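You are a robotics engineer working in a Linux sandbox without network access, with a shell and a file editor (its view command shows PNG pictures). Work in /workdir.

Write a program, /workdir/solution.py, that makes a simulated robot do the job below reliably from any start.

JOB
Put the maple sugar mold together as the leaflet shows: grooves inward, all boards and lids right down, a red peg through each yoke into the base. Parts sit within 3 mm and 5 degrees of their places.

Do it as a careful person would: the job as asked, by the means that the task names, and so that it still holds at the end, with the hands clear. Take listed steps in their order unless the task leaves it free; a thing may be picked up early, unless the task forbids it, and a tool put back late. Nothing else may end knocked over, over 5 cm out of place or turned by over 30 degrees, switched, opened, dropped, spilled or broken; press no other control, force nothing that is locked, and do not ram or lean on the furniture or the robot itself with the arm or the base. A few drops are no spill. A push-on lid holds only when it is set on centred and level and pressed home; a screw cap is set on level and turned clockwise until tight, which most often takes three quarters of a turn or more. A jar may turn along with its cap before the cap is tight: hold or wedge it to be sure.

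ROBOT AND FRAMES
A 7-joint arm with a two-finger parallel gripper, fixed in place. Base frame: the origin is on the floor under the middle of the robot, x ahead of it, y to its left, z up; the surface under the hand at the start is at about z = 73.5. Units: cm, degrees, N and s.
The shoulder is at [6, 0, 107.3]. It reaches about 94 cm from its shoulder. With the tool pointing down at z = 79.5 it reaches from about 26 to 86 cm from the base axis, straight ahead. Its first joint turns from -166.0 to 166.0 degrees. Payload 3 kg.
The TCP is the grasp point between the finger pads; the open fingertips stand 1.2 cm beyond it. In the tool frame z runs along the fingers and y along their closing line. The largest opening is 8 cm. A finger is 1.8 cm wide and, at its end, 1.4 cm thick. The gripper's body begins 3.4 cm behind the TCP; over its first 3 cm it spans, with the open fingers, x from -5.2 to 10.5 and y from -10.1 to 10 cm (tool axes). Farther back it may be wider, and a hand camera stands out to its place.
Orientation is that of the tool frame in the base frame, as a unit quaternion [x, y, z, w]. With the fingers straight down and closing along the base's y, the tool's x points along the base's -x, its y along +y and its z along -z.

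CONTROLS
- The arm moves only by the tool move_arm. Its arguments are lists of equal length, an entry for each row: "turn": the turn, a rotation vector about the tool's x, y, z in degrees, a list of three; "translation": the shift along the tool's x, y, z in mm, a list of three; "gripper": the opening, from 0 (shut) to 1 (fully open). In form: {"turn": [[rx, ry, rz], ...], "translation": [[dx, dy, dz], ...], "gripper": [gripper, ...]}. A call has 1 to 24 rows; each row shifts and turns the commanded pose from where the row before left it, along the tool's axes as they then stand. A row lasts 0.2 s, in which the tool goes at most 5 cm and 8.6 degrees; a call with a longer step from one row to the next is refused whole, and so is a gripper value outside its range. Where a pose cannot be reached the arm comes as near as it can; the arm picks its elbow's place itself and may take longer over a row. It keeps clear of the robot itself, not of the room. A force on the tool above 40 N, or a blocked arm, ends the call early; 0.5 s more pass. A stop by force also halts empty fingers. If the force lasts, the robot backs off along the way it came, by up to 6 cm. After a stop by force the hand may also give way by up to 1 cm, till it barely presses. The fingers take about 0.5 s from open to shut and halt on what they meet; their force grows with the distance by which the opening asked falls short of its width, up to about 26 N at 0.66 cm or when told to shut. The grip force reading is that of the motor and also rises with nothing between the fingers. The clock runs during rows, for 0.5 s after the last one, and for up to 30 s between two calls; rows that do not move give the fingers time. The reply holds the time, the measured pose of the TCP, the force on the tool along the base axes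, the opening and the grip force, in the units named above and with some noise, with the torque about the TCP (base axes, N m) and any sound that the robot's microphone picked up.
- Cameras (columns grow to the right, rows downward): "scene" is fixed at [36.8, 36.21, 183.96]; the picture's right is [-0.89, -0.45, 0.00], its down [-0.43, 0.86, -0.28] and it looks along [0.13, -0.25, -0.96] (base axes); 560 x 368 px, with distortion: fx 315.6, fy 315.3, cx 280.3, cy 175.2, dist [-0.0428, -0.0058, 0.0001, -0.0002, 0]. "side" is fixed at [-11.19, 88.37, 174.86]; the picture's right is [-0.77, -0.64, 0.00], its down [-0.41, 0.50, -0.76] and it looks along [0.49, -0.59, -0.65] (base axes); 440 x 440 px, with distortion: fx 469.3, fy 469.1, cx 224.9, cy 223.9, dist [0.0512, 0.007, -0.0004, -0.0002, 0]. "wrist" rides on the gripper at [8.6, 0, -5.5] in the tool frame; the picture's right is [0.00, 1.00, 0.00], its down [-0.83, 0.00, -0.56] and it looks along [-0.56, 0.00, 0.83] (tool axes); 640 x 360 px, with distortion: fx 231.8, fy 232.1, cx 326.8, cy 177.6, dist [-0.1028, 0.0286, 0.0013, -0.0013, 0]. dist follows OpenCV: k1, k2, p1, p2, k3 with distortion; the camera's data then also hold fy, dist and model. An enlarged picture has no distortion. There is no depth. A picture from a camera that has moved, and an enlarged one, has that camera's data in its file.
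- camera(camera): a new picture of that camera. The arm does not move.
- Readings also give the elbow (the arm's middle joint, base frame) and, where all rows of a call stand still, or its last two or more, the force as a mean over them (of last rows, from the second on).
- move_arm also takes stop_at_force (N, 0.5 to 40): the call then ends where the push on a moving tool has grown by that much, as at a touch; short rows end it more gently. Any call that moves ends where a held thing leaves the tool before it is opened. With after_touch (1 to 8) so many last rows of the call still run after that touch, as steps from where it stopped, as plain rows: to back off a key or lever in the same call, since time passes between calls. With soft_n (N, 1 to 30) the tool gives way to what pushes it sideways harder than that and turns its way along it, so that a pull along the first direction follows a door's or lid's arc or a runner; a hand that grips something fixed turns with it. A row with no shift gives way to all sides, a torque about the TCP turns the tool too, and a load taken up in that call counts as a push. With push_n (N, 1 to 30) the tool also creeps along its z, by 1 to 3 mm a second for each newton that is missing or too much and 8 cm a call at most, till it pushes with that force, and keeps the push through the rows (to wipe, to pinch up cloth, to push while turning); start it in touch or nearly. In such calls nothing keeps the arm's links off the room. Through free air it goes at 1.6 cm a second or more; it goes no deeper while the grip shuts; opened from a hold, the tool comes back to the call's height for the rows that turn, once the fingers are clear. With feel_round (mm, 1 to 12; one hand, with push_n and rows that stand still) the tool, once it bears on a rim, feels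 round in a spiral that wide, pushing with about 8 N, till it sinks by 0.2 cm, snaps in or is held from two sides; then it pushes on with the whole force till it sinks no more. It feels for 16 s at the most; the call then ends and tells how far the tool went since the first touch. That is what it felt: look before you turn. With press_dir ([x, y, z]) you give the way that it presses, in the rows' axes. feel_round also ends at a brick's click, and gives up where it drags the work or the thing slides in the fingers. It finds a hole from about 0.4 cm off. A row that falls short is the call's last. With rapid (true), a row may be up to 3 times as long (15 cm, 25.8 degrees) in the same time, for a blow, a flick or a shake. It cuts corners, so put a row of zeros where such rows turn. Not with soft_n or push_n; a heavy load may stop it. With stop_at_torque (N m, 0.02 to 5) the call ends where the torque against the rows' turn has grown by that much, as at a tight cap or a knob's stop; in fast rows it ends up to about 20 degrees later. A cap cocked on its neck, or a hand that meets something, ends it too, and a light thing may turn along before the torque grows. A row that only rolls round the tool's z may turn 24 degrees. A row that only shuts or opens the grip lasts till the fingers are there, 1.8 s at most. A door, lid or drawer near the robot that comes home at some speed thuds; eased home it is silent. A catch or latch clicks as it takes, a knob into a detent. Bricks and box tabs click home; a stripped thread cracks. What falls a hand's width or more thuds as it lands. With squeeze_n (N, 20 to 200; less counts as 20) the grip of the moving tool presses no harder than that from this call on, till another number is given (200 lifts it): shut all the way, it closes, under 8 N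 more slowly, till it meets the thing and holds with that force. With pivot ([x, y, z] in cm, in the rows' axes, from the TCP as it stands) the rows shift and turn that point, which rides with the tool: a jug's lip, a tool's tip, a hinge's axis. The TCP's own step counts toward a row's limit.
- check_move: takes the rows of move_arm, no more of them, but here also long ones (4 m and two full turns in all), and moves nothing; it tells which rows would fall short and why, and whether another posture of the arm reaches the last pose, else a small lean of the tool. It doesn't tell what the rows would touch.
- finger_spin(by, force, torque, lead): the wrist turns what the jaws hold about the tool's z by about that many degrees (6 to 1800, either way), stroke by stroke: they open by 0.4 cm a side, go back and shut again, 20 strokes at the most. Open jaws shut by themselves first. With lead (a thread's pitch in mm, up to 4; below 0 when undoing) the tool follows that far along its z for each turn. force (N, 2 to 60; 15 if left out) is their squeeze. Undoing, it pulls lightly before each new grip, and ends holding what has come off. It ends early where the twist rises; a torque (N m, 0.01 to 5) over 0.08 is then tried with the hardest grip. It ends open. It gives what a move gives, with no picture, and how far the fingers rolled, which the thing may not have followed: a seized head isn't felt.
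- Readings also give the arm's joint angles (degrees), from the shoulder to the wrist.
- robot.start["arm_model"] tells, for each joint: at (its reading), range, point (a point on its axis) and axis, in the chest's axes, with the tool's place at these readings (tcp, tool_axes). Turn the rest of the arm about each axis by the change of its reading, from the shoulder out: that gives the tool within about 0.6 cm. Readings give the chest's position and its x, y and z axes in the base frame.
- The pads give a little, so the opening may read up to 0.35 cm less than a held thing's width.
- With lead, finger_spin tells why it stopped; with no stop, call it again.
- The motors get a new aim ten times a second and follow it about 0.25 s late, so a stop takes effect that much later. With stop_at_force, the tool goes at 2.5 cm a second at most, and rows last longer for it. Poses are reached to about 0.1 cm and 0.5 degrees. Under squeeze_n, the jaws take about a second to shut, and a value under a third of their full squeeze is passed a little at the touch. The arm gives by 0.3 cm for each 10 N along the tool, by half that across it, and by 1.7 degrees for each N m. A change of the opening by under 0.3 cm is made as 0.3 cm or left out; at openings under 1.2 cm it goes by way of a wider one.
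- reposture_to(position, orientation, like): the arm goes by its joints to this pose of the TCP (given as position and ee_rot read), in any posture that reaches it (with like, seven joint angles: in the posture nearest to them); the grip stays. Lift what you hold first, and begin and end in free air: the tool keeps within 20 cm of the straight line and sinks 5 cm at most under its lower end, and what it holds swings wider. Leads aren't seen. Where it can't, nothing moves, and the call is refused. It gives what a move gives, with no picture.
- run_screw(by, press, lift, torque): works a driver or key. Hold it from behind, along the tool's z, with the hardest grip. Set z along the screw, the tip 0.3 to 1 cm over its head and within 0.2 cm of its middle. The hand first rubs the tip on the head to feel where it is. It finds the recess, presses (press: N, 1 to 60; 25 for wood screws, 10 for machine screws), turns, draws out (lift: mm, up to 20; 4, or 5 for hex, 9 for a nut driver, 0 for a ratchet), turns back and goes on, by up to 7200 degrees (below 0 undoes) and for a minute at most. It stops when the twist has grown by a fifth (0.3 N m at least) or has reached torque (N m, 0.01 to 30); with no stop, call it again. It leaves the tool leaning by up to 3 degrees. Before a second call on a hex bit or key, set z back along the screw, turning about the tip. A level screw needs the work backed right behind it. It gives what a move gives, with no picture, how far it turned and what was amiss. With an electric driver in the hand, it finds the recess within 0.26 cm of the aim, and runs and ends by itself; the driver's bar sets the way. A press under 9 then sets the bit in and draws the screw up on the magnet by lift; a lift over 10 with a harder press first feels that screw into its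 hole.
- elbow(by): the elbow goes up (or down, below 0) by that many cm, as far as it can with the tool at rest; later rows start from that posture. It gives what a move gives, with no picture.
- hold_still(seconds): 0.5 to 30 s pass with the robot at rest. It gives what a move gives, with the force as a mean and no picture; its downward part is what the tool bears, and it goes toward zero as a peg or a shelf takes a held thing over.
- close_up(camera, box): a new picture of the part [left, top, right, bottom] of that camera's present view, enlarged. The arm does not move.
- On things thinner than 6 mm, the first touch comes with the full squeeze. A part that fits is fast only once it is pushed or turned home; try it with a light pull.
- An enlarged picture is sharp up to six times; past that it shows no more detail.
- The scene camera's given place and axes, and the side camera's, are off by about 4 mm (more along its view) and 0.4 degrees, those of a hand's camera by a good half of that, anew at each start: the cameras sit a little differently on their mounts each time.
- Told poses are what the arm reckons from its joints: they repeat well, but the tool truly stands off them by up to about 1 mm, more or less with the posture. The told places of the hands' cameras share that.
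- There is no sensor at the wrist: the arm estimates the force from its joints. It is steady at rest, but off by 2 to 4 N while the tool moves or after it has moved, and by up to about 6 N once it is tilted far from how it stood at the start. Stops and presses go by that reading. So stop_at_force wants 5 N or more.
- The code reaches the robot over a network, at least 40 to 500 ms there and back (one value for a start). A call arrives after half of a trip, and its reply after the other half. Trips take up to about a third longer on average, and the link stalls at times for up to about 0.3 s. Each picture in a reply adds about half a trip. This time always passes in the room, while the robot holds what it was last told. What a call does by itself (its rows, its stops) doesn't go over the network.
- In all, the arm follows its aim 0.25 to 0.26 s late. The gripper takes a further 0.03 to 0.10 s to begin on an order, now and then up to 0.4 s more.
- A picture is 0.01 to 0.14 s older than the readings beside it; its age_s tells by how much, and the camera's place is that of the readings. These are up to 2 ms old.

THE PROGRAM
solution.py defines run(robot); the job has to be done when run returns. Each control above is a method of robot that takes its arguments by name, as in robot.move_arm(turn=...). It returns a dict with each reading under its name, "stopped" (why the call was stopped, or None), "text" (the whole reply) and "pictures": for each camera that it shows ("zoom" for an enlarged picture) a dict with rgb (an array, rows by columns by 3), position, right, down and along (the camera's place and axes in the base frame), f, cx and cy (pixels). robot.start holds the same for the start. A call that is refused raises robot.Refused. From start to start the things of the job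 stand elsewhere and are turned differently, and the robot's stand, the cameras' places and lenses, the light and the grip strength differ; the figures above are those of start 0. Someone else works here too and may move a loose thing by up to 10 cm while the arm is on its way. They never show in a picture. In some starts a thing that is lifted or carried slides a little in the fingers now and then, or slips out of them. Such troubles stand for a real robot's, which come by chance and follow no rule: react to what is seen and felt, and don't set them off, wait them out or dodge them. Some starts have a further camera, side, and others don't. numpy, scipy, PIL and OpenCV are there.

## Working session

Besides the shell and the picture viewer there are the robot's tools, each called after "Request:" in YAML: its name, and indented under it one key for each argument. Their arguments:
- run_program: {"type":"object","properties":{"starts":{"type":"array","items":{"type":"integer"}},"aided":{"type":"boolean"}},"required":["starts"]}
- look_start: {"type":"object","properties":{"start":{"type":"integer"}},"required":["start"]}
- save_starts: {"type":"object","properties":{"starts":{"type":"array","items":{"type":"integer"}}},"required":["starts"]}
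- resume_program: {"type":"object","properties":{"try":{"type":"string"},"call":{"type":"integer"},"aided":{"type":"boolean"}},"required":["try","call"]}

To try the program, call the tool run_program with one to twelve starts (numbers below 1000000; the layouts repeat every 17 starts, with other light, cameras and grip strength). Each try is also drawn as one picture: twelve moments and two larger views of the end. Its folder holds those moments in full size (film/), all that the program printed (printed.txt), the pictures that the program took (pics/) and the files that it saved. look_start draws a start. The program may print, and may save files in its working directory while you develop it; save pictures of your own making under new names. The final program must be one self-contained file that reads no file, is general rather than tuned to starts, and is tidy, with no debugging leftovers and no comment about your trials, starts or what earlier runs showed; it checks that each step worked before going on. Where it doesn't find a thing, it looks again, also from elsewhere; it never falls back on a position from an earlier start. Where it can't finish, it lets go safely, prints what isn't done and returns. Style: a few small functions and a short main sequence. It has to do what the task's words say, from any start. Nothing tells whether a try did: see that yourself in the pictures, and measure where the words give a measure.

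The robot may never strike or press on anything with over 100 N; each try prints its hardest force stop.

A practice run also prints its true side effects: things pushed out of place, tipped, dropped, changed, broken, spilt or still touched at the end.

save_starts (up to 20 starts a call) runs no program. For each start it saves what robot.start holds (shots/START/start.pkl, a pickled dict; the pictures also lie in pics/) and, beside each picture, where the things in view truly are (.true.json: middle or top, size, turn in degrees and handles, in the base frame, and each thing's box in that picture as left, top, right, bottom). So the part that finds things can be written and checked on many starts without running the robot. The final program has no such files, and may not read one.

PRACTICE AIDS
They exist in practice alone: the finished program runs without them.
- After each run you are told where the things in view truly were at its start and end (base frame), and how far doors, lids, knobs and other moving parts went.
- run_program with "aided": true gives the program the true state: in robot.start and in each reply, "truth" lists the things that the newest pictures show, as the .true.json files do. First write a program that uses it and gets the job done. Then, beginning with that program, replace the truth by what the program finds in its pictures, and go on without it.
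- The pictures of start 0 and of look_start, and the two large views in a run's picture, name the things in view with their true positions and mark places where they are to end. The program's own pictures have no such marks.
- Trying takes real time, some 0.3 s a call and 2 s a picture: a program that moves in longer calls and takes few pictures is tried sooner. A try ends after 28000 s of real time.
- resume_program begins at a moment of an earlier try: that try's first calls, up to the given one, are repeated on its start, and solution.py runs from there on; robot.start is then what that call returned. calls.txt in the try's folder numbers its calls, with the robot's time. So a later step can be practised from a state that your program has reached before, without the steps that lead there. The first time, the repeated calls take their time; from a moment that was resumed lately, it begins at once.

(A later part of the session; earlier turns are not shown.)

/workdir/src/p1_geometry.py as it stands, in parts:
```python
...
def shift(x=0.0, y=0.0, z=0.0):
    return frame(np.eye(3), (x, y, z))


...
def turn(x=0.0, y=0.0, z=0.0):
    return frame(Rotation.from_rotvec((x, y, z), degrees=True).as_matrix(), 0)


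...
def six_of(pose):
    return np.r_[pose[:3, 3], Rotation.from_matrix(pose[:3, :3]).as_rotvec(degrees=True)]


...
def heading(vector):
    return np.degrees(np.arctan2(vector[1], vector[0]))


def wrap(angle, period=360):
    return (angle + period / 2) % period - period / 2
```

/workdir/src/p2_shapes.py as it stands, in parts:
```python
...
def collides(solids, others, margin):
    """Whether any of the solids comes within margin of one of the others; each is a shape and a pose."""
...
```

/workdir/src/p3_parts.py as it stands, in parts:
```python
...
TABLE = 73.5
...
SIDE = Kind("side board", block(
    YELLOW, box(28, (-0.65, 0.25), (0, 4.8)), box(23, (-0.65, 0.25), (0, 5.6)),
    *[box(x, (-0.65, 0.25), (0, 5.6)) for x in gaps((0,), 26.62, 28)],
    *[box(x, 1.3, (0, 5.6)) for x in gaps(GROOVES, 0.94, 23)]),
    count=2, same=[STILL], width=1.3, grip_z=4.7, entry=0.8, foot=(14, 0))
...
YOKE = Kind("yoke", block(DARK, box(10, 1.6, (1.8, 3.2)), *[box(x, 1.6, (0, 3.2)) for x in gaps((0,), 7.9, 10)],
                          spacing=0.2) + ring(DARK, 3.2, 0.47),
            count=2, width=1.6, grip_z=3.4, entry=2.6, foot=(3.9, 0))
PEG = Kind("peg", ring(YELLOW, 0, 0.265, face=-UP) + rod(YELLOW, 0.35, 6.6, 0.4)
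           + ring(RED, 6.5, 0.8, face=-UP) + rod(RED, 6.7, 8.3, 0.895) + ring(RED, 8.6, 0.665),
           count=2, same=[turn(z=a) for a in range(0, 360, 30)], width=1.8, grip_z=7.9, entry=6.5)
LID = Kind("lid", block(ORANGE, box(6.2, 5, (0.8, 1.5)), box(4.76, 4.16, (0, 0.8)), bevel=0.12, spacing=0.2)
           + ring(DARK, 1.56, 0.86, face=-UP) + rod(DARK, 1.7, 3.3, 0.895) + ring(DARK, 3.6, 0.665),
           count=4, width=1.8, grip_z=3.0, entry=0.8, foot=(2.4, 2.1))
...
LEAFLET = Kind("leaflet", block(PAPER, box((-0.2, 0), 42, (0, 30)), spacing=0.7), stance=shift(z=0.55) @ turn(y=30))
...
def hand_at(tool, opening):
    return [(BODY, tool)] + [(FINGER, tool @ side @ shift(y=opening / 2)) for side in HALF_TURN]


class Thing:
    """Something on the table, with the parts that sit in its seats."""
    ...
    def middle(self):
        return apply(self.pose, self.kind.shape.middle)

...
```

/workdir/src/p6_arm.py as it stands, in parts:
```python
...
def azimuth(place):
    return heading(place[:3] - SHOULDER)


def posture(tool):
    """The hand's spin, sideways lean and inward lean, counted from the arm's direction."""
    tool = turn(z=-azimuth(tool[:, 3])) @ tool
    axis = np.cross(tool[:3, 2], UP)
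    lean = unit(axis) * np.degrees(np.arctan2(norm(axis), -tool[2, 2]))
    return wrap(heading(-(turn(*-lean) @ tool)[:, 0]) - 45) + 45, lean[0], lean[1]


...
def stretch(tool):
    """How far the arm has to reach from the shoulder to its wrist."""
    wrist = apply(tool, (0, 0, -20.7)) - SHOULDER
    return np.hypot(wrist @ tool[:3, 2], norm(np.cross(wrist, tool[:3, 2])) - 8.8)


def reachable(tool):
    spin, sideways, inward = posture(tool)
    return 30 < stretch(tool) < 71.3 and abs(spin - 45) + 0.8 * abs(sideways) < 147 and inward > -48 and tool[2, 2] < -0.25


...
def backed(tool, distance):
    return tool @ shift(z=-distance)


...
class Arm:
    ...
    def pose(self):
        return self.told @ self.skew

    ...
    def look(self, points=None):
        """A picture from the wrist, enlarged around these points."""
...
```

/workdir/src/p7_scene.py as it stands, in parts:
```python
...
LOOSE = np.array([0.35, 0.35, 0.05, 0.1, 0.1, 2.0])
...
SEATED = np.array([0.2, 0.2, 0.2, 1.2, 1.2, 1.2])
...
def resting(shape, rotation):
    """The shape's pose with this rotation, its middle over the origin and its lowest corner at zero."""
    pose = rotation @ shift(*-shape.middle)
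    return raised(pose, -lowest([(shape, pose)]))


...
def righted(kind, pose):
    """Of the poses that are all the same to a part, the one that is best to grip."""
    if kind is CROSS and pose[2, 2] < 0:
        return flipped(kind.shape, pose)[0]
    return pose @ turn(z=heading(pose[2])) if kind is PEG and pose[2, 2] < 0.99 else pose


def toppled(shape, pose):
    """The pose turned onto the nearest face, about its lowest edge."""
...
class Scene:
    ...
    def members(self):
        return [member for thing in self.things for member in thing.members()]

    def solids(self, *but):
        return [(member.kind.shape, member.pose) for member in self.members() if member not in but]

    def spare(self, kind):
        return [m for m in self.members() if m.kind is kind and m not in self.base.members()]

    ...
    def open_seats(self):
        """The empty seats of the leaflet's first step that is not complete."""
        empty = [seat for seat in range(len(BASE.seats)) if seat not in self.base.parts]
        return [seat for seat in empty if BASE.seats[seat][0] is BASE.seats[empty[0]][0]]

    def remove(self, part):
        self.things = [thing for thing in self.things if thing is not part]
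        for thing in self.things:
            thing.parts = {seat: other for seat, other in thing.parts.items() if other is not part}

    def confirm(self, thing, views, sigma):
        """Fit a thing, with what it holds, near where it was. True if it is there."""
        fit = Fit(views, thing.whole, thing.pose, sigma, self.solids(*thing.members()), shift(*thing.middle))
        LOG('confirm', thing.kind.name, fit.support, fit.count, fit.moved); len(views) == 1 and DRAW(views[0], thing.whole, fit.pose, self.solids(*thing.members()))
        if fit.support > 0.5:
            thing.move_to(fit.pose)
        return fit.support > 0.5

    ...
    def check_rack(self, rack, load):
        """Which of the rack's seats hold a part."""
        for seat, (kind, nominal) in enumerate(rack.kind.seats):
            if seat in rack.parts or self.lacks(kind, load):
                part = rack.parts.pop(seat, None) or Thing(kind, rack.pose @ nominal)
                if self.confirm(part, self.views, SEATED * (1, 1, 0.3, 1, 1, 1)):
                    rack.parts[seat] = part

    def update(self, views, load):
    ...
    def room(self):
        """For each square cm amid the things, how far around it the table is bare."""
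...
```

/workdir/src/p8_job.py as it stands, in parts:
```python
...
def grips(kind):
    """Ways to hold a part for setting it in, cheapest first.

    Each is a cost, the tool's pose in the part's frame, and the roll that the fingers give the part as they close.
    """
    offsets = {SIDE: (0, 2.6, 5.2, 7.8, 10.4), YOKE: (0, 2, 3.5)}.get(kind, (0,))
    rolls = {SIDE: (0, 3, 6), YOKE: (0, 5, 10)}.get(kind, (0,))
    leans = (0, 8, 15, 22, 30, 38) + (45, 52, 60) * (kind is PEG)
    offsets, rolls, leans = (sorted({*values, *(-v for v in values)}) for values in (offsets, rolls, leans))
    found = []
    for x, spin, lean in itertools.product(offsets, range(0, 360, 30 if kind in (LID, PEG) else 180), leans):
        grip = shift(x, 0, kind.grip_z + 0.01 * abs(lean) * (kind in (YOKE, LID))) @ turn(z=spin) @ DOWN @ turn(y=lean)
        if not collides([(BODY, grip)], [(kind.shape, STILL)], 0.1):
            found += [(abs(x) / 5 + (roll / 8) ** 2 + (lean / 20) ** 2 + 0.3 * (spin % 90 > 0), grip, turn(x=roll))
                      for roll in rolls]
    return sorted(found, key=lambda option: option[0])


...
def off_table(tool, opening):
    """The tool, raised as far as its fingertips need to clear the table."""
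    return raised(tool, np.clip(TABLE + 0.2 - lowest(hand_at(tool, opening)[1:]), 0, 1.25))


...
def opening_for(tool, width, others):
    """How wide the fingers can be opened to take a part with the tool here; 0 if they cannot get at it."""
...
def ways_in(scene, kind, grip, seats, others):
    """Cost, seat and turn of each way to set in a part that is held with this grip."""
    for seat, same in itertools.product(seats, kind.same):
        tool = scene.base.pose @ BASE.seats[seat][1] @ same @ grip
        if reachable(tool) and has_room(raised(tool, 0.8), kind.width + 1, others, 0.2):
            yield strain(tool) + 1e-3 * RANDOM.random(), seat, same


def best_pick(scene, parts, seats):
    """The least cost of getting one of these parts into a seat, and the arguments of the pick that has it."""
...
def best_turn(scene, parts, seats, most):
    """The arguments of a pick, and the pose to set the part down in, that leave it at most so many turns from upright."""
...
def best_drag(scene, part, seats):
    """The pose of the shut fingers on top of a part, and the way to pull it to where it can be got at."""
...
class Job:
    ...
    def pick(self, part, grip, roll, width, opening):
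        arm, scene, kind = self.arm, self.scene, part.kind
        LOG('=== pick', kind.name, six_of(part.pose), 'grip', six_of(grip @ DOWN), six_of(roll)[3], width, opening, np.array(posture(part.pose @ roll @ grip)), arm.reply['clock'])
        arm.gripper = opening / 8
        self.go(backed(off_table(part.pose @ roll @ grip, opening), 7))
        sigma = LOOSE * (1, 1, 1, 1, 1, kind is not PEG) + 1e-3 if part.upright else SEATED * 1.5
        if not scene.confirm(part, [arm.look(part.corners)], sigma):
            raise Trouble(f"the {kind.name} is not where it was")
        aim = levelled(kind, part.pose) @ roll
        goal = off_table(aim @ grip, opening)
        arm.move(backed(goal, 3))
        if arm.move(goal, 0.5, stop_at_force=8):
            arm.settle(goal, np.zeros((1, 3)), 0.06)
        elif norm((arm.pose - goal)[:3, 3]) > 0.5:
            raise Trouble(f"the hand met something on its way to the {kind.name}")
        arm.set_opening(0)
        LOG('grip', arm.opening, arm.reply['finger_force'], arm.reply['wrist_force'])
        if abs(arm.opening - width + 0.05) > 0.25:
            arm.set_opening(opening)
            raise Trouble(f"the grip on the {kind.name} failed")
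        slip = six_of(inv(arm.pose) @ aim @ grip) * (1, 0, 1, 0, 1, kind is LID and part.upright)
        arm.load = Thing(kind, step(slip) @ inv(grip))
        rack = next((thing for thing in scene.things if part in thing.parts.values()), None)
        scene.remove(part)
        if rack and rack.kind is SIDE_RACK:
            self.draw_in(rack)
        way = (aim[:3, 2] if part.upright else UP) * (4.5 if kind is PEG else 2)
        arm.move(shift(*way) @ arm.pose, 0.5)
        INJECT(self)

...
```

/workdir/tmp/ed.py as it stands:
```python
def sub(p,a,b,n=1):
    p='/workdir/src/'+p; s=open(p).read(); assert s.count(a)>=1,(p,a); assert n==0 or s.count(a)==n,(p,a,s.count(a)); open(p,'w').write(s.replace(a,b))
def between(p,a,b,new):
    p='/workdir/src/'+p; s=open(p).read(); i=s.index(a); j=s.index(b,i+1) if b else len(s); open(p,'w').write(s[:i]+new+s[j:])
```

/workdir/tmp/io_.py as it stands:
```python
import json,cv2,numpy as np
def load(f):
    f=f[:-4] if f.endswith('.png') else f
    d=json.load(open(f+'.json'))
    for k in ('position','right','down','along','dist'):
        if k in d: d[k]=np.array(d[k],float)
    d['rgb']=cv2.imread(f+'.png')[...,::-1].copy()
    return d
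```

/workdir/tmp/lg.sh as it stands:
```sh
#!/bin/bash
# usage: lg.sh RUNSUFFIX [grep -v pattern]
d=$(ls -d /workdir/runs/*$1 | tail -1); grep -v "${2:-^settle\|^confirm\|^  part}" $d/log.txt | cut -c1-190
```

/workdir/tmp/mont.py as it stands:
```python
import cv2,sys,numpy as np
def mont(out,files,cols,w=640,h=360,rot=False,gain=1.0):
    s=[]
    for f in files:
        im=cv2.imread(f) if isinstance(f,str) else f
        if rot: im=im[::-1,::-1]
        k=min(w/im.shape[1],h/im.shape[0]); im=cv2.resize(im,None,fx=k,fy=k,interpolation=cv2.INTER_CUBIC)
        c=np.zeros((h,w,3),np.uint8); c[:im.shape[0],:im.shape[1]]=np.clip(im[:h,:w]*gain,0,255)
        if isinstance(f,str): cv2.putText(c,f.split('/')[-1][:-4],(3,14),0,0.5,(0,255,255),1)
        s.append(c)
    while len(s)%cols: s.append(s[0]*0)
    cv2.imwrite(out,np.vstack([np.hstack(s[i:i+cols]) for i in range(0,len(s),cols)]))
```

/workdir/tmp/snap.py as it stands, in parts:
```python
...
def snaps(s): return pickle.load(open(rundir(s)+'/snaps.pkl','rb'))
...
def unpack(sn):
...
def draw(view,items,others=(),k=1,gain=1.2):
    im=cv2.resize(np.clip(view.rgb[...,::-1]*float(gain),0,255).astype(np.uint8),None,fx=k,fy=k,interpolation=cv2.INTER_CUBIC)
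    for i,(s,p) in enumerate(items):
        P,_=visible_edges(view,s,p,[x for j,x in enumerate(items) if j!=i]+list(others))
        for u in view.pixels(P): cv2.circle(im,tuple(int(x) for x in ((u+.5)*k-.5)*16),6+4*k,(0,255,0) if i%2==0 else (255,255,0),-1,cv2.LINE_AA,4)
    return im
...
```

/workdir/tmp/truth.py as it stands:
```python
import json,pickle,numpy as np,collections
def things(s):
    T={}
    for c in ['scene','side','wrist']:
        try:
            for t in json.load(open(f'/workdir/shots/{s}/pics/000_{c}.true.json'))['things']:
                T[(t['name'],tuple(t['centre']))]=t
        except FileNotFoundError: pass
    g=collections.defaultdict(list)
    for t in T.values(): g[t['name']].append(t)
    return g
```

```bash
cd /workdir/tmp; bash lg.sh 016_start11 | awk '/TROUBLE/{c++} c>=2' | grep -v '^find\|^sits\|^snap' | head -60; echo; bash lg.sh 016_start13 '^settle\|^  part\|^sits' | awk '/=== pick cross/{c++} c>=4' | head -90
```

```text
TROUBLE the lid fell out of the fingers 681.70
=== pick lid [ 49.07 35.81 73.41 0.1 -0.13 -150.13] grip [ 0. 0. 3. -0. -0. -90.] 0.00 1.80 4.20 [80.12 -0.12 -0.02] 725.90
grip 1.69 36.10 [1.6, -0.2, 0.5]
=== insert 12 738.20
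hold 0.63 176 [-0. 0. -0.07 0.07 -0.42 -0.03] 1.69 #57
part 1 0.84 102 [-0.01 -0. -0.01 0.05 0. 0.02]
part 0 0.76 114 [ 0.06 -0.04 -0. -0.3 -0. 0. ]
part 4 0.97 33 [-0. -0.02 0. 0.01 0.01 0.33]
part 3 0.77 114 [ 0.03 -0.01 0. 0.14 0.03 -0.06]
part 2 0.92 113 [ 0.06 -0.06 0. -0.29 0.05 0.3 ]
enter [[24.0, 20.7, 4.4], [-24.0, -21.2, 4.4]] [0.3, -0.7, -0.2]
STOP stopped in row 5: the force on the tool change [0.5, -0.4, 0.1] [30.28, 37.85, 82.88] 760.80
gap -0.01 [[24.2, 20.4, -0.1], [-23.9, -21.4, -0.1]] [0.5, -0.4, 0.1] [0.16, 0.17, 0.03]
=== drag lid [ 75.32 40.63 73.64 0.02 -0.02 -32.86] [-4. -6.93 0. ] [ 90. 0. -15.]
STOP stopped in row 17: the force on the tool chang [1.0, -0.8, 0.6] [75.3, 40.59, 78.33] 780.20
touch -0.07 [1.0, -0.8, 0.6]
press -0.07 [0.3, -1.0, 3.1]
dragged [-4.11 -7. -0.21] [1.8, -0.8, -0.6]
TROUBLE the lid had to be pulled clear 786.40
=== drag lid [ 75.15 40.31 73.58 0.03 -0.03 -32.23] [-4. -6.93 0. ] [ 90. 0. -15.]
STOP stopped in row 15: the force on the tool chang [1.1, -0.9, 1.0] [75.2, 40.3, 78.33] 842.90
touch -0.02 [1.1, -0.9, 1.0]
press -0.02 [1.0, -1.2, 3.3]
dragged [-3.94 -6.99 -0.2 ] [1.5, 0.1, 0.3]
TROUBLE the lid had to be pulled clear 848.90
=== drag lid [ 74.91 39.92 73.58 0.04 -0.04 -32.04] [-4. -6.93 0. ] [ 90. 0. -15.]
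STOP stopped in row 16: the force on the tool chang [1.2, -0.7, 0.9] [75.02, 39.96, 78.33] 904.40
touch -0.02 [1.2, -0.7, 0.9]
press -0.03 [1.4, -0.8, 2.2]
dragged [-3.88 -6.94 -0.01] [2.4, -0.9, -0.1]
TROUBLE the lid had to be pulled clear 910.60
=== pick lid [ 74.82 39.69 73.55 0.05 -0.05 -31.15] grip [ 0. -0. 3.7 0. -0. 180. ] 0.00 1.80 4.20 [118.88 0. -0.07] 953.30
grip 1.67 35.70 [2.0, -0.9, 0.8]
=== set down [ 55. 24. 73.5 0. 0. -80. ] [73.96 0.13 -0.04]
hold 0.55 133 [ 0. -0.01 -0.01 0.08 -0.82 0.03] 1.67 #64
wide hold 0.58 137 [-0.16 -0. 0.16 0.06 3.6 -0.02] #64
down [-0.14 0.02 -0.12 -0.17 -0.1 0.21] [0.6, 0.9, 6.0] [49.1, 33.6, -20.8, 124.9, 35.2, 26.3, -100.5]
=== pick lid [ 55. 24. 73.5 0. 0. -80. ] grip [ 0. 0. 3.08 -6.28 6.28 89.84] 0.00 1.80 4.20 [-16.1 2.22 7.69] 987.20
grip 1.69 35.90 [1.7, -0.6, 0.5]
=== insert 11 1000.40
hold 0.58 172 [ 0.1 -0. -0.02 -0.1 -1.19 -0.06] 1.69 #66
part 1 0.91 75 [-0.02 -0.03 -0. 0.18 -0. -0.01]
part 0 0.66 72 [ 0.03 -0.01 0. 0.07 0. 0.01]
part 2 0.77 73 [ 0.07 -0.04 0. 0.14 0.06 0.3 ]
enter [[23.9, 20.5, 4.3], [-24.1, -21.5, 4.3]] [1.6, 0.1, -0.1]
STOP stopped in row 5: the force on the tool change [-0.5, -1.2, 4.4] [26.07, 34.84, 83.05] 1020.10
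gap -0.02 [[23.8, 20.7, -0.2], [-24.2, -21.3, -0.2]] [-0.5, -1.2, 4.4] [0.02, 0.12, -0.05]

=== pick cross board [ 51.97 41.72 74.14 0.15 5.46 -179.38] grip [ 0. 0. 3.7 0. -0. 180. ] 0.00 0.80 2.10 [-41.54 2.54 -2.39] 457.30
confirm cross board 0.25 161 [-0.63 0.07 0.01 0.02 -0. 2.3 ] #29
TROUBLE the cross board is not where it was 467.90
confirm base 0.88 4031 [-0.03 -0.1 0.04 -0.18 -0.02 0.07]
confirm side board rack 0.87 1364 [ 0.1 0. 0.05 -0.04 0.04 0.15]
confirm cross board rack 0.86 2260 [ 0.12 0.01 0.06 -0.02 0.01 0.04]
confirm peg block 0.81 521 [ 0.05 0. -0.05 -0.02 0. -0.22]
confirm leaflet 0.92 463 [ 0.09 0.03 0.03 0.02 0.02 -0.13]
confirm yoke 0.82 524 [ 0.03 -0.03 -0.01 -0. 0. -0.08]
confirm yoke 0.78 558 [ 0.03 0.02 0.01 -0.01 -0.01 -0.59]
confirm lid 0.89 733 [ 0.01 -0.02 0.01 -0.02 -0.02 0.04]
confirm lid 0.92 736 [-0.03 0.02 0.09 -0.01 -0.01 0.29]
confirm lid 0.77 715 [ 0.04 0. 0.04 0. -0.01 0.4 ]
confirm lid 0.88 638 [ 0.03 -0.02 0.03 -0.03 -0.01 0.15]
confirm cross board 0.80 464 [-0.09 0.02 -0.01 0.6 0.67 -0.09]
confirm cross board 0.56 476 [-0.08 0.03 -0.01 0.23 -0.04 -0.11]
confirm peg 0.59 104 [-0.07 -0.07 -0. -0.1 -0.17 -0.12]
confirm peg 0.57 104 [-0.01 -0.03 0.01 -0.06 0.36 0. ]
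snap 5 survey
snap 6 inspect
confirm base 0.83 2489 [ 0.01 0.07 -0.08 -0.18 -0.21 -0.02]
=== pick cross board [ 52.02 41.77 74.19 0.2 5.79 -179.45] grip [ 0. 0. 3.7 0. -0. 180. ] 0.00 0.80 2.10 [-41.62 2.67 -2.56] 509.90
confirm cross board 0.45 161 [-0.33 0.05 -0. -0.01 -0. 2.5 ] #31
TROUBLE the cross board is not where it was 521.10
confirm base 0.87 4542 [-0.02 -0.09 0.05 -0.03 0.05 0.02]
confirm side board rack 0.83 1314 [-0.08 -0.03 0.03 -0.06 0.03 0.12]
confirm cross board rack 0.88 2121 [-0.11 -0.05 0.05 0.01 -0.01 0.03]
confirm peg block 0.71 960 [ 0. 0.01 -0.07 -0.02 0.01 0.32]
confirm leaflet 0.90 507 [-0.09 -0.03 0.06 -0.01 -0.02 0.14]
confirm yoke 0.79 650 [-0.04 0.03 0.05 -0.02 0. 0.01]
confirm yoke 0.88 814 [-0.04 -0.04 0.02 -0.01 -0. 0.57]
confirm lid 0.76 780 [-0.1 0.01 0. 0.01 -0.02 -0.68]
confirm lid 0.71 855 [-0.03 0.02 -0. -0.02 -0.02 -0.36]
confirm lid 0.91 734 [-0.08 -0.03 0. -0.02 -0.02 0.32]
confirm lid 0.83 733 [-0.06 0. 0.05 -0.01 -0. 0.36]
confirm cross board 0.88 464 [ 0.05 -0.1 0.03 -1.14 -1.02 0.24]
confirm cross board 0.74 477 [ 0.01 0.02 0.01 0.81 -0.22 0.93]
confirm peg 0.64 174 [ 0.03 0.06 0.05 -0.23 0.06 -0. ]
confirm peg 0.67 181 [ 0.02 0.01 0.06 0.31 -0.39 0.02]
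snap 7 survey
snap 8 inspect
confirm base 0.80 2485 [ 0.03 0.05 -0.07 -0.01 -0.08 -0.02]
=== pick cross board [ 51.89 45.79 74.23 1.97 4.12 -179.05] grip [ 0. 0. 3.7 0. -0. 180. ] 0.00 0.80 2.10 [-43.99 1. -2.75] 564.00
confirm cross board 0.32 161 [-0.51 0.16 -0.01 -0. 0. 1.81] #33
TROUBLE the cross board is not where it was 575.20
confirm base 0.85 4531 [-0.05 -0.05 0.1 -0.04 0.03 -0.05]
confirm side board rack 0.84 1192 [-0.03 -0.01 0.01 -0.05 0.04 -0.35]
confirm cross board rack 0.86 1705 [-0.05 -0.03 0.02 -0.09 0.03 -0.16]
confirm peg block 0.59 1038 [-0.05 0.02 0.01 -0.03 0. 0.05]
confirm leaflet 0.92 259 [-0.03 0.02 0.01 -0.02 0.01 -0.05]
confirm yoke 0.84 785 [ 0.01 0.02 0.03 -0.01 -0.01 0.02]
confirm yoke 0.72 977 [-0.03 0.04 0.04 -0. -0. -0.15]
confirm lid 0.89 1015 [ 0.07 0.04 0.05 -0.01 -0.01 0.31]
confirm lid 0.86 997 [ 0.03 -0.02 0. -0.01 -0.03 0.14]
confirm lid 0.76 924 [-0.01 0.06 0.02 -0. -0.01 -0.57]
confirm lid 0.82 1014 [-0.01 0.06 0.02 -0.02 -0.03 -0.71]
confirm cross board 0.92 307 [0.08 0.05 0.01 0.75 0.34 0.28]
confirm cross board 0.88 343 [ 0.09 -0.03 0.03 0.17 0.07 -0.23]
confirm peg 0.65 180 [ 0.01 0.01 0.05 0.44 0.22 -0.01]
confirm peg 0.62 191 [ 0.02 0.04 0.02 0.39 -0.51 0. ]
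snap 9 survey
snap 10 inspect
confirm base 0.82 2487 [ 0.05 0.06 -0.07 -0.02 -0.04 0.05]
=== pick cross board [ 51.91 45.84 74.26 1.39 5.15 -178.92] grip [ 0. 0. 3.7 0. -0. 180. ] 0.00 0.80 2.10 [-43.86 1.74 -2.94] 617.50
confirm cross board 0.38 161 [-0.53 0.12 0.01 0.01 -0. 2.14] #35
TROUBLE the cross board is not where it was 628.80
confirm base 0.90 4020 [-0.03 -0.08 0.05 -0.03 0.07 -0. ]
confirm side board rack 0.86 1360 [ 0.07 0.02 0.03 -0.02 0.04 0.29]
confirm cross board rack 0.85 2260 [ 0.15 0.07 -0.03 0.03 0.01 0.16]
confirm peg block 0.79 520 [ 0.03 -0.07 -0.03 -0.02 -0.01 -0.33]
confirm leaflet 0.92 456 [ 0.06 -0.01 -0.01 0.06 0.02 -0.07]
confirm yoke 0.77 524 [ 0.02 -0.05 -0.05 -0. 0. -0. ]
confirm yoke 0.81 556 [ 0.06 -0.01 -0.03 -0. -0.01 -0.31]
confirm lid 0.90 734 [ 0. -0.05 -0.03 -0.02 -0.02 0.36]
confirm lid 0.94 735 [-0.03 0.01 0.02 -0.01 -0.01 0.04]
confirm lid 0.79 749 [ 0.06 -0.03 0. -0.01 -0.01 0.34]
confirm lid 0.90 636 [ 0.05 -0.06 -0.03 -0.03 0. 0.26]
confirm cross board 0.84 464 [-0.14 0.04 -0.03 0.47 0.71 -0.28]
confirm cross board 0.63 497 [-0.07 -0.01 -0.03 -0.98 0.35 -0.56]
confirm peg 0.60 106 [-0.02 -0.04 -0.01 -0.17 -0.37 -0.09]
confirm peg 0.58 107 [-0.02 -0. 0. -0.11 0.29 0.01]
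snap 11 survey
snap 12 inspect
confirm base 0.82 2488 [ 0.02 0.07 -0.04 -0.02 -0.07 -0.01]
=== pick cross board [ 52.03 41.75 74.24 -0.18 5.71 -179.3 ] grip [ 0. 0. 3.7 0. -0. 180. ] 0.00 0.80 2.10 [-41.43 2.8 -2.34] 670.70
confirm cross board 0.66 166 [ 0.03 0.08 0.01 0. -0. 2.38] #37
grip 0.80 34.00 [-0.1, 0.4, 4.3]
=== insert 5 688.60
hold 0.73 169 [-0.03 0.01 -0.11 0.18 0.12 0.05] 0.80 #38
confirm base 0.84 1091 [ 0.01 0.07 -0. 0.33 0.2 -0.03] #39
```

```bash
cd /workdir/tmp; cat ov.py; python3 ov.py 016_start13 29 31 33 37; bash lg.sh 016_start13 '^settle\|^  part\|^sits\|^find' | awk '/=== pick cross/{c++} c>=1 && c<4' | grep 'pick\|confirm cross\|grip' | head -20
```

```text
import sys,pickle,cv2,glob
from mont import mont
d=sorted(glob.glob('/workdir/runs/*'+sys.argv[1]))[-1]
L=pickle.load(open(d+'/overlays.pkl','rb')); ims=[]
for a in sys.argv[2:]:
    if a.lstrip('-').isdigit():
        im=cv2.imdecode(L[int(a)],1); cv2.putText(im,a,(3,14),0,0.5,(0,255,255),1); ims.append(im)
    else: ims.append(sorted(glob.glob(d+'/pics/*'+a.split(':')[0]+'*.png'))[int(a.split(':')[1]) if ':' in a else -1])
mont('/workdir/tmp/a.png',ims,2 if len(ims)>1 else 1)
=== pick cross board [ 52.11 37.42 74.11 0.54 2.6 -179.44] grip [ 0. 0. 3.7 0. -0. 180. ] 0.00 0.80 2.10 [-38.46 1.08 -1.31] 337.10
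confirm cross board 0.67 163 [ 0.18 0.09 0.05 -0.04 -0.01 1.27] #17
grip 0.80 34.00 [0.7, 0.0, 0.1]
=== pick cross board [ 51.61 54.03 74.04 -0.96 0.34 -177.96] grip [ 0. 0. 3.7 0. -0. 0. ] 0.00 0.80 2.10 [132.24 0.61 0.24] 378.80
confirm cross board 0.79 206 [ 0.04 0.14 0.16 -0.23 -0. -0.25] #21
grip 0.80 34.20 [0.6, 0.2, 1.9]
=== pick cross board [ 51.7 49.96 74.14 -0.49 2.37 -178.44] grip [ 0. 0. 3.7 0. -0. 0. ] 0.00 0.80 2.10 [134.06 1.27 -0.89] 417.80
confirm cross board 0.67 204 [ 0.12 0.09 0.11 -0.14 0.01 0.05] #25
grip 0.80 33.70 [0.3, -1.8, 1.2]
```

View /workdir/tmp/a.png

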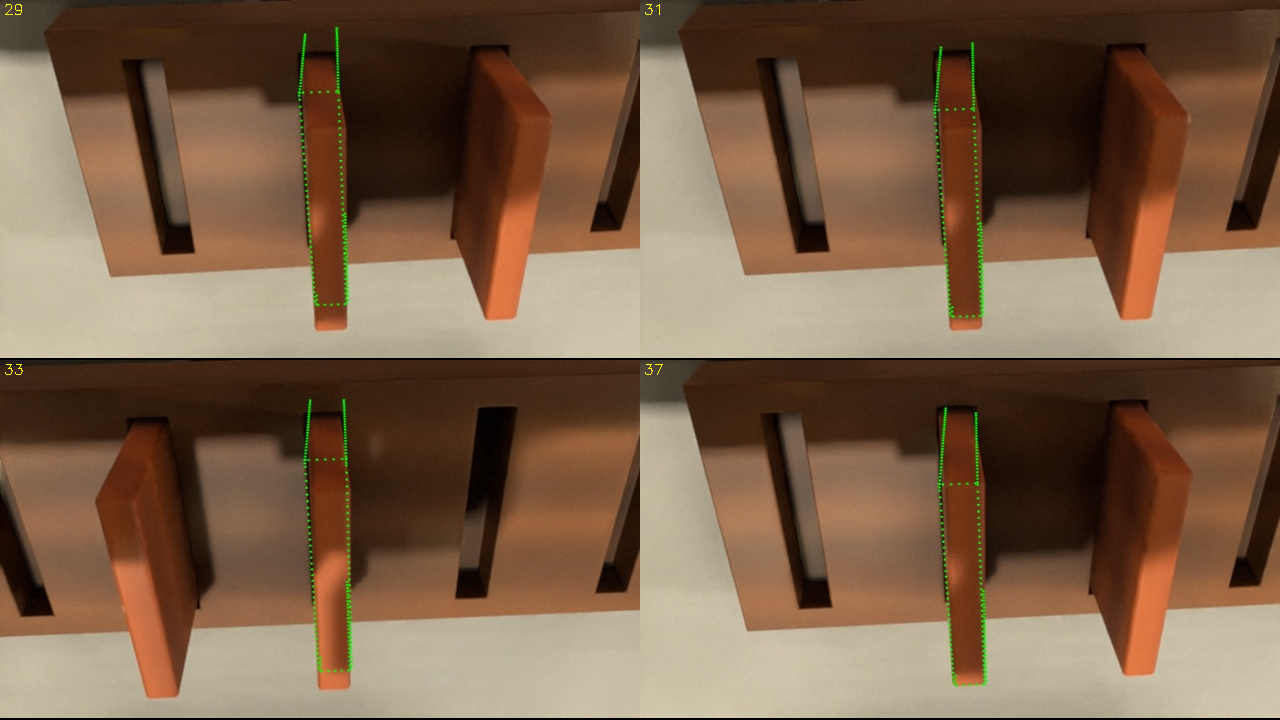

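```bash
cd /workdir/tmp; python3 - <<'E'
from ed import *
sub('p7_scene.py','''                part = rack.parts.pop(seat, None) or Thing(kind, rack.pose @ nominal)
                if self.confirm(part, self.views, SEATED * (1, 1, 0.3, 1, 1, 1)):
                    rack.parts[seat] = part
''','''                rack.parts.pop(seat, None)
                if self.confirm(Thing(kind, rack.pose @ nominal), self.views, SEATED * (1, 1, 0.3, 1, 1, 1)):
                    rack.parts[seat] = Thing(kind, rack.pose @ nominal)
''')
sub('p8_job.py','''        sigma = LOOSE * (1, 1, 1, 1, 1, kind is not PEG) + 1e-3 if part.upright else SEATED * 1.5
        if not scene.confirm(part, [arm.look(part.corners)], sigma):
''','''        views = [arm.look(part.corners)]
        sigmas = [LOOSE * (1, 1, 1, 1, 1, kind is not PEG) + 1e-3] * int(part.upright) + [SEATED * 1.5]
        if not any(scene.confirm(part, views, sigma) for sigma in sigmas):
''')
E
cat > t23.py <<'E'
from snap import *
S=snaps('016_start11'); print([s['what'] for s in S])
sc,V=unpack(S[7]); part=sc.spare(LID)[0]; seats=sc.open_seats(); print(seats,six_of(part.pose))
others=sc.solids(part)
for cost,grip,roll in grips(LID):
    tool=part.pose@roll@grip
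    if reachable(tool):
        op=opening_for(tool,1.8,others)
        t=off_table(tool,4.2)
        hit=[m.kind.name for m in sc.members() if m is not part and (collides(hand_at(t,3.1),[(m.kind.shape,m.pose)],.3) or collides(hand_at(backed(t,6),3.1),[(m.kind.shape,m.pose)],.3))]
        print(round(cost,2),np.array(posture(tool)).round(),round(stretch(tool),1),op,hit,len(list(ways_in(sc,LID,grip,seats,others))))
cv2.imwrite('a.png',np.vstack([np.hstack([draw(v,sc.solids()) for v in V[i:i+2]]) for i in (0,2)]))
E
python3 t23.py
```

```text
['survey', 'survey', 'survey', 'inspect', 'survey', 'inspect', 'survey', 'inspect', 'survey', 'inspect', 'survey', 'inspect', 'survey', 'inspect']
[11] [ 75.15  40.31  73.58   0.03  -0.03 -32.23]
0.16 [-62.  -7.  -4.] 70.8 0 ['leaflet'] 1
0.16 [28.  4. -7.] 69.7 0 ['leaflet'] 1
0.16 [118.  -7.  -4.] 70.8 0 ['leaflet'] 1
0.46 [-32.  -4.  -7.] 69.8 0 ['leaflet'] 2
0.46 [-2. -0. -8.] 69.4 0 ['leaflet'] 2
0.46 [58.  7. -4.] 70.6 0 ['leaflet'] 1
0.46 [148.  -4.  -7.] 69.8 0 ['leaflet'] 2
0.46 [178.  -0.  -8.] 69.4 0 ['leaflet'] 2
0.56 [-62. -13.  -7.] 69.9 0 ['leaflet'] 0
0.56 [ 28.   7. -13.] 67.9 0 ['leaflet'] 1
0.56 [118. -13.  -7.] 69.9 0 ['leaflet'] 1
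0.86 [-32.  -8. -13.] 68.1 0 ['leaflet'] 2
0.86 [ -2.  -1. -15.] 67.4 0 ['leaflet'] 1
0.86 [58. 13. -8.] 69.5 0 ['leaflet'] 1
0.86 [148.  -8. -13.] 68.1 0 ['leaflet'] 2
0.86 [178.  -1. -15.] 67.4 0 ['leaflet'] 1
1.21 [-62. -20. -10.] 69.2 0 ['leaflet'] 0
1.21 [ 28.  10. -20.] 66.4 0 ['leaflet'] 1
1.21 [118. -20. -10.] 69.2 0 ['leaflet'] 1
1.51 [-32. -12. -19.] 66.7 0 ['leaflet'] 2
1.51 [ -2.  -1. -22.] 65.8 0 ['leaflet'] 1
1.51 [ 58.  19. -12.] 68.7 0 ['leaflet'] 1
1.51 [148. -12. -19.] 66.7 0 ['leaflet'] 2
1.51 [178.  -1. -22.] 65.8 0 ['leaflet'] 1
2.25 [-62. -27. -14.] 68.5 0 ['leaflet'] 0
2.25 [ 28.  14. -27.] 65.1 0 ['leaflet'] 0
2.25 [118. -27. -14.] 68.5 0 ['leaflet'] 1
2.55 [-32. -16. -25.] 65.4 0 ['leaflet'] 1
2.55 [ -2.  -1. -30.] 64.3 0 ['leaflet'] 1
2.55 [ 58.  25. -16.] 67.9 0 ['leaflet'] 1
2.55 [148. -16. -25.] 65.4 0 ['leaflet'] 1
2.55 [178.  -1. -30.] 64.3 0 ['leaflet'] 1
3.61 [-62. -34. -18.] 68.1 0 ['leaflet'] 0
3.61 [ 28.  18. -34.] 64.1 0 ['leaflet'] 0
3.61 [118. -34. -18.] 68.1 0 ['leaflet'] 1
3.91 [-32. -20. -32.] 64.4 0 ['leaflet'] 1
3.91 [ -2.  -2. -38.] 63.4 0 ['leaflet'] 0
3.91 [ 58.  32. -20.] 67.3 0 ['leaflet'] 0
3.91 [148. -20. -32.] 64.4 0 ['leaflet'] 1
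3.91 [178.  -2. -38.] 63.4 0 ['leaflet'] 1Traceback (most recent call last):
  File "/workdir/tmp/t23.py", line 12, in <module>
    cv2.imwrite('a.png',np.vstack([np.hstack([draw(v,sc.solids()) for v in V[i:i+2]]) for i in (0,2)]))
                                   ~~~~~~~~~^^^^^^^^^^^^^^^^^^^^^^^^^^^^^^^^^^^^^^^^^
    return _nx.concatenate(arrs, 1, dtype=dtype, casting=casting)
           ~~~~~~~~~~~~~~~^^^^^^^^^^^^^^^^^^^^^^^^^^^^^^^^^^^^^^^
ValueError: need at least one array to concatenate
```

```bash
cd /workdir/tmp; cat > t23.py <<'E'
from snap import *
S=snaps('016_start11')
for i in (0,1,2,4,6,8,10,12):
    sc,V=unpack(S[i]); print([six_of(t.pose).round(1).tolist() for t in sc.things if t.kind is LEAFLET])
sc,V=unpack(S[6])
cv2.imwrite('a.png',np.vstack([np.hstack([draw(v,sc.solids()) for v in V[i:i+2]]) for i in (0,2)]))
E
python3 t23.py; grep 'find leaflet' ../runs/016_start1*/log.txt | cut -c1-150
```

```text
[[47.2, 52.5, 74.5, -11.8, 28.4, 44.2]]
[[47.6, 52.8, 74.2, -11.7, 28.5, 44.2]]
[[47.7, 52.8, 74.2, -11.7, 28.5, 44.2]]
[[47.7, 52.8, 74.1, -11.9, 28.4, 44.1]]
[[47.7, 52.8, 74.1, -11.8, 28.4, 44.1]]
[[47.7, 52.8, 74.1, -11.8, 28.4, 44.1]]
[[47.7, 52.8, 74.1, -11.9, 28.4, 44.0]]
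[[47.7, 52.8, 74.1, -11.8, 28.5, 44.1]]
../runs/016_start11/log.txt:find leaflet [] 0.69 [ 47.24 52.53 74.46 -11.83 28.38 44.22]
../runs/016_start12/log.txt:find leaflet [] 0.86 [76.13 9.48 74.1 -0.4 30.01 1.76]
../runs/016_start13/log.txt:find leaflet [] 0.67 [82.18 13.41 74.02 0.53 30.11 -1.65]
../runs/016_start14/log.txt:find leaflet [] 0.89 [78.13 17.97 74.12 -0.88 29.92 3.8 ]
```

View /workdir/tmp/a.png

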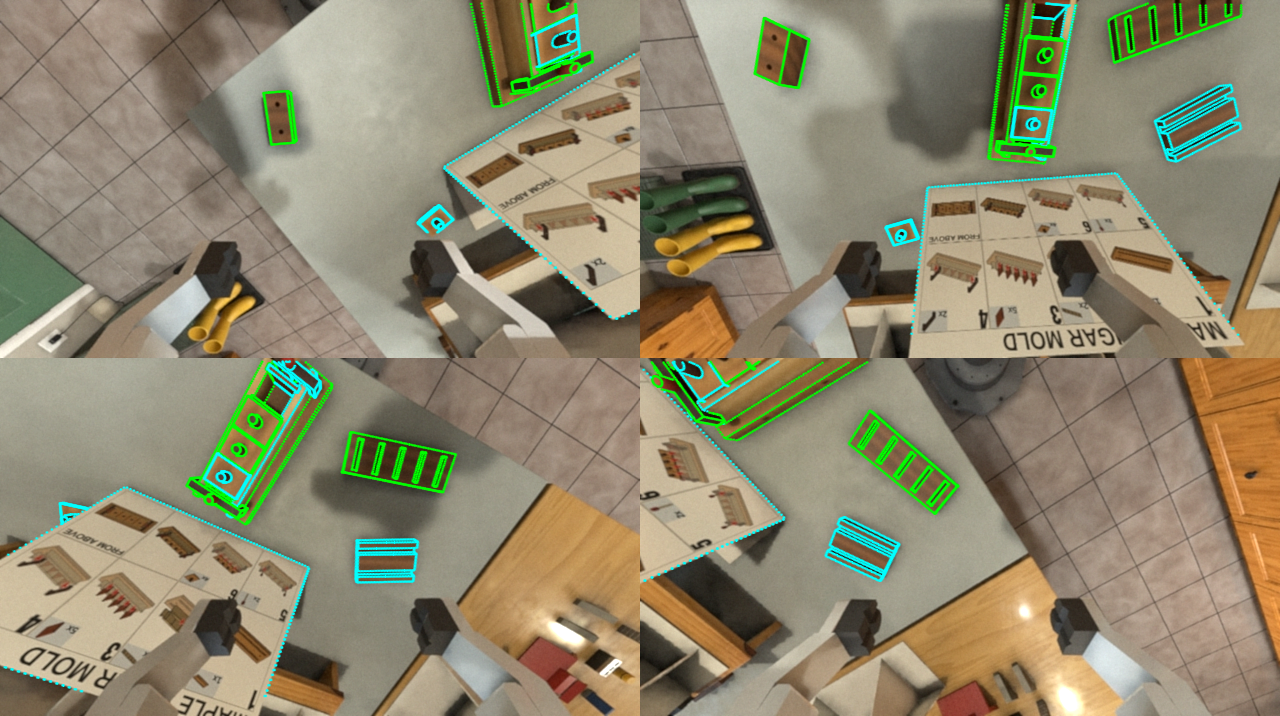

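```bash
cd /workdir/tmp; python3 - <<'E'
from ed import *
sub('p8_job.py','''rolls = {SIDE: (0, 3, 6), YOKE: (0, 5, 10)}.get(kind, (0,))''','''rolls = {SIDE: (0, 3, 6), YOKE: (0, 5, 10), LID: (0, 5, 10)}.get(kind, (0,))''')
sub('p8_job.py','''0.3 * (spin % 90 > 0), grip, turn(x=roll))
                      for roll in rolls]''','''0.3 * (spin % 90 > 0), grip,
                       turn(*roll * turn(z=spin)[:3, 0])) for roll in rolls]''')
E
cat planall.py; cat > t24.py <<'E'
from snap import *
S=snaps('016_start11')
sc,V=unpack(S[6]); part=sc.spare(LID)[0]; seats=sc.open_seats()
for d in (0,0.5,1,1.5):
    part.pose=shift(d*.3,d*.3)@part.pose
    t0=time.time(); c,p=best_pick(sc,[part],seats); print(c,p and (np.array(posture(part.pose@p[2]@p[1])),six_of(p[2])),time.time()-t0)
E
python3 t24.py
```

```text
import sys,time,pickle; sys.path.insert(0,'/workdir')
from solution import *
from truth import things
NAMES = {'sugar mold base': (BASE, 0), 'grooved side board': (SIDE, 0), 'cross board': (CROSS, 90), 'dark yoke': (YOKE, 90), 'red peg': (PEG, 0), 'press lid': (LID, 90)}
def scene_of(s):
    sc=Scene(); L={}
    for t in sum(things(s).values(),[]):
        k,a=NAMES[t['name']]; L.setdefault(k,[]).append(shift(*t['centre'][:2], t['foot_top_z'][0]) @ turn(z=t['yaw'] + a))
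    sc.base.pose=L[BASE][0]; sc.things=[sc.base]+[Thing(k,p) for k in (YOKE,LID) for p in L[k]]
    for k, r, z in ((SIDE, SIDE_RACK, 0), (CROSS, CROSS_RACK, 0), (PEG, PEG_BLOCK, 90)):
        sc.things.append(Thing(r, shift(*np.mean([p[:2, 3] for p in L[k]], 0), TABLE) @ turn(z=heading(L[k][0][:, 0]) + z), range(k.count)))
    return sc
if __name__=='__main__':
  for s in range(17):
    sc=scene_of(s); o=[]; t0=time.time()
    while seats:=sc.open_seats():
        kind=BASE.seats[seats[0]][0]; p=best_pick(sc,sc.spare(kind),seats)[1]
        if not p: o.append('NONE '+kind.name); p=(sc.spare(kind)[0],); seat=seats[0]
        else:
            part,grip,roll,w,op=p; lean=np.degrees(np.arccos(-grip[2,2]))
            if lean>1 or abs(grip[0,3])>.1 or abs(six_of(roll)[3])>1: o.append((kind.name[:4],float(grip[0,3]),round(lean),round(six_of(roll)[3])))
            seat=min(ways_in(sc,kind,grip,seats,sc.solids(part)))[1]
        sc.remove(p[0]); sc.base.parts[seat]=Thing(kind,sc.base.pose@BASE.seats[seat][1])
    print(s,o,round(time.time()-t0,1))
2.267248801935347 (array([117.61,   2.32,  -4.47]), array([ 0.,  0.,  0.,  5., -0.,  0.])) 0.16176223754882812
2.267448806641892 (array([117.57,   2.31,  -4.48]), array([ 0.,  0.,  0.,  5., -0.,  0.])) 0.12563300132751465
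2.266618891084594 (array([117.5 ,   2.31,  -4.48]), array([ 0.,  0.,  0.,  5., -0.,  0.])) 0.12385940551757812
2.5006121918459625 (array([87.29, -0.24, -5.04]), array([ 0.  ,  0.  ,  0.  ,  4.33, -2.5 ,  0.  ])) 0.12859702110290527
```

```bash
cd /workdir/tmp; cat > t25.py <<'E'
from snap import *
run=sys.argv[1]; S=snaps(run); rng=np.random.default_rng(int(sys.argv[2]))
def desc(g): return np.array(posture(g)).round().astype(int).tolist()
ims=[]
for it in range(int(sys.argv[3])):
    kind,rot=SIDE,turn(x=90*(-1)**it)
    sc,V=unpack(S[1]); room=sc.room(); sc.room=lambda:room
    old=sc.spare(kind)[it//2%2]; sc.remove(old)
    for _ in range(5000):
        pose=shift(*old.middle[:2]+rng.normal(size=2)*6,TABLE)@turn(z=heading(old.pose[:,0])+rng.normal()*25)@resting(kind.shape,rot)
        if not collides([(kind.shape,pose)],sc.solids(),0.05): break
    part=Thing(kind,righted(kind,pose)); sc.things.append(part); o=[]; t0=time.time(); seats=sc.open_seats()
    r0=norm(part.middle[:2]); a0=wrap(heading(pose[:,0])-azimuth(part.middle),180)
    for it in range(6):
        c,p=best_pick(sc,[part],seats)
        t=best_turn(sc,[part] if c>4 and not (p and part.upright) else [],seats,0 if p else 2)
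        if t:
            (_,g,_,w,op),new=t; o.append((w,desc(part.pose@g),desc(new@g))); part.pose=righted(kind,toppled(kind.shape,new))
        elif p: o.append(('PICK',round(c,1))); break
        elif d:=best_drag(sc,part,seats): part.pose=shift(*d[1])@part.pose; o.append(('drag',d[1].round().tolist()[:2],desc(d[0])))
        else: o.append('NONE'); break
    print(round(r0),round(a0),part.middle.round(),*o,f'{time.time()-t0:.0f}s',flush=True)
E
python3 t25.py 016_start14 0 8 & python3 t25.py 016_start11 1 8 > o1.txt; wait; cat o1.txt
```

```text
95 53 [79. 53. 74.] NONE 1s
99 54 [82. 57. 74.] NONE 0s
99 26 [82. 56. 74.] NONE 0s
67 27 [ 57. -20.  88.] (5.6, [24, -9, 20], [52, 53, -42]) ('PICK', np.float64(7.9)) 2s
91 62 [81. 42. 74.] NONE 0s
99 69 [85. 50. 74.] NONE 0s
77 41 [60. 47. 74.] NONE 0s
94 71 [82. 47. 74.] NONE 0s
83 -77 [ 7. 84. 74.] ('drag', [-4.0, 0.0], [135, 0, -15]) ('drag', [4.0, 0.0], [135, 0, -15]) ('drag', [-4.0, 0.0], [135, 0, -15]) ('drag', [-3.0, 2.0], [135, 0, -15]) ('drag', [3.0, -2.0], [135, 0, -15]) ('drag', [-3.0, 2.0], [135, 0, -15]) 4s
82 90 [20. 79. 74.] ('drag', [4.0, 0.0], [135, 0, -15]) ('drag', [-4.0, 0.0], [135, 0, -15]) ('drag', [4.0, 0.0], [135, 0, -15]) ('drag', [-4.0, 0.0], [135, 0, -15]) ('drag', [4.0, 0.0], [135, 0, -15]) ('drag', [-4.0, 0.0], [135, 0, -15]) 5s
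63 71 [66. 19. 76.] ('drag', [7.0, -4.0], [0, 0, 0]) (5.6, [81, 22, -3], [41, -44, 51]) (1.3, [-51, -46, -38], [42, -20, 22]) ('PICK', np.float64(0.1)) 5s
86 55 [18. 84. 74.] NONE 0s
88 86 [27. 79. 74.] ('drag', [4.0, -7.0], [135, 0, -30]) ('drag', [-7.0, 4.0], [45, 0, -15]) ('drag', [2.0, -3.0], [135, 0, -15]) ('drag', [4.0, 0.0], [135, 0, -15]) ('drag', [-4.0, 0.0], [135, 0, -15]) ('drag', [8.0, 0.0], [135, 0, -15]) 5s
86 62 [34. 79. 74.] NONE 0s
65 79 [66. 19. 76.] ('drag', [2.0, -3.0], [0, 0, 0]) (5.6, [88, 22, -1], [41, -45, 51]) (1.3, [-51, -46, -38], [42, -20, 22]) ('PICK', np.float64(0.1)) 4s
62 80 [66. 19. 76.] (5.6, [88, 22, -1], [12, -13, 66]) (1.3, [105, 58, 15], [42, -20, 22]) ('PICK', np.float64(0.1)) 3s
```

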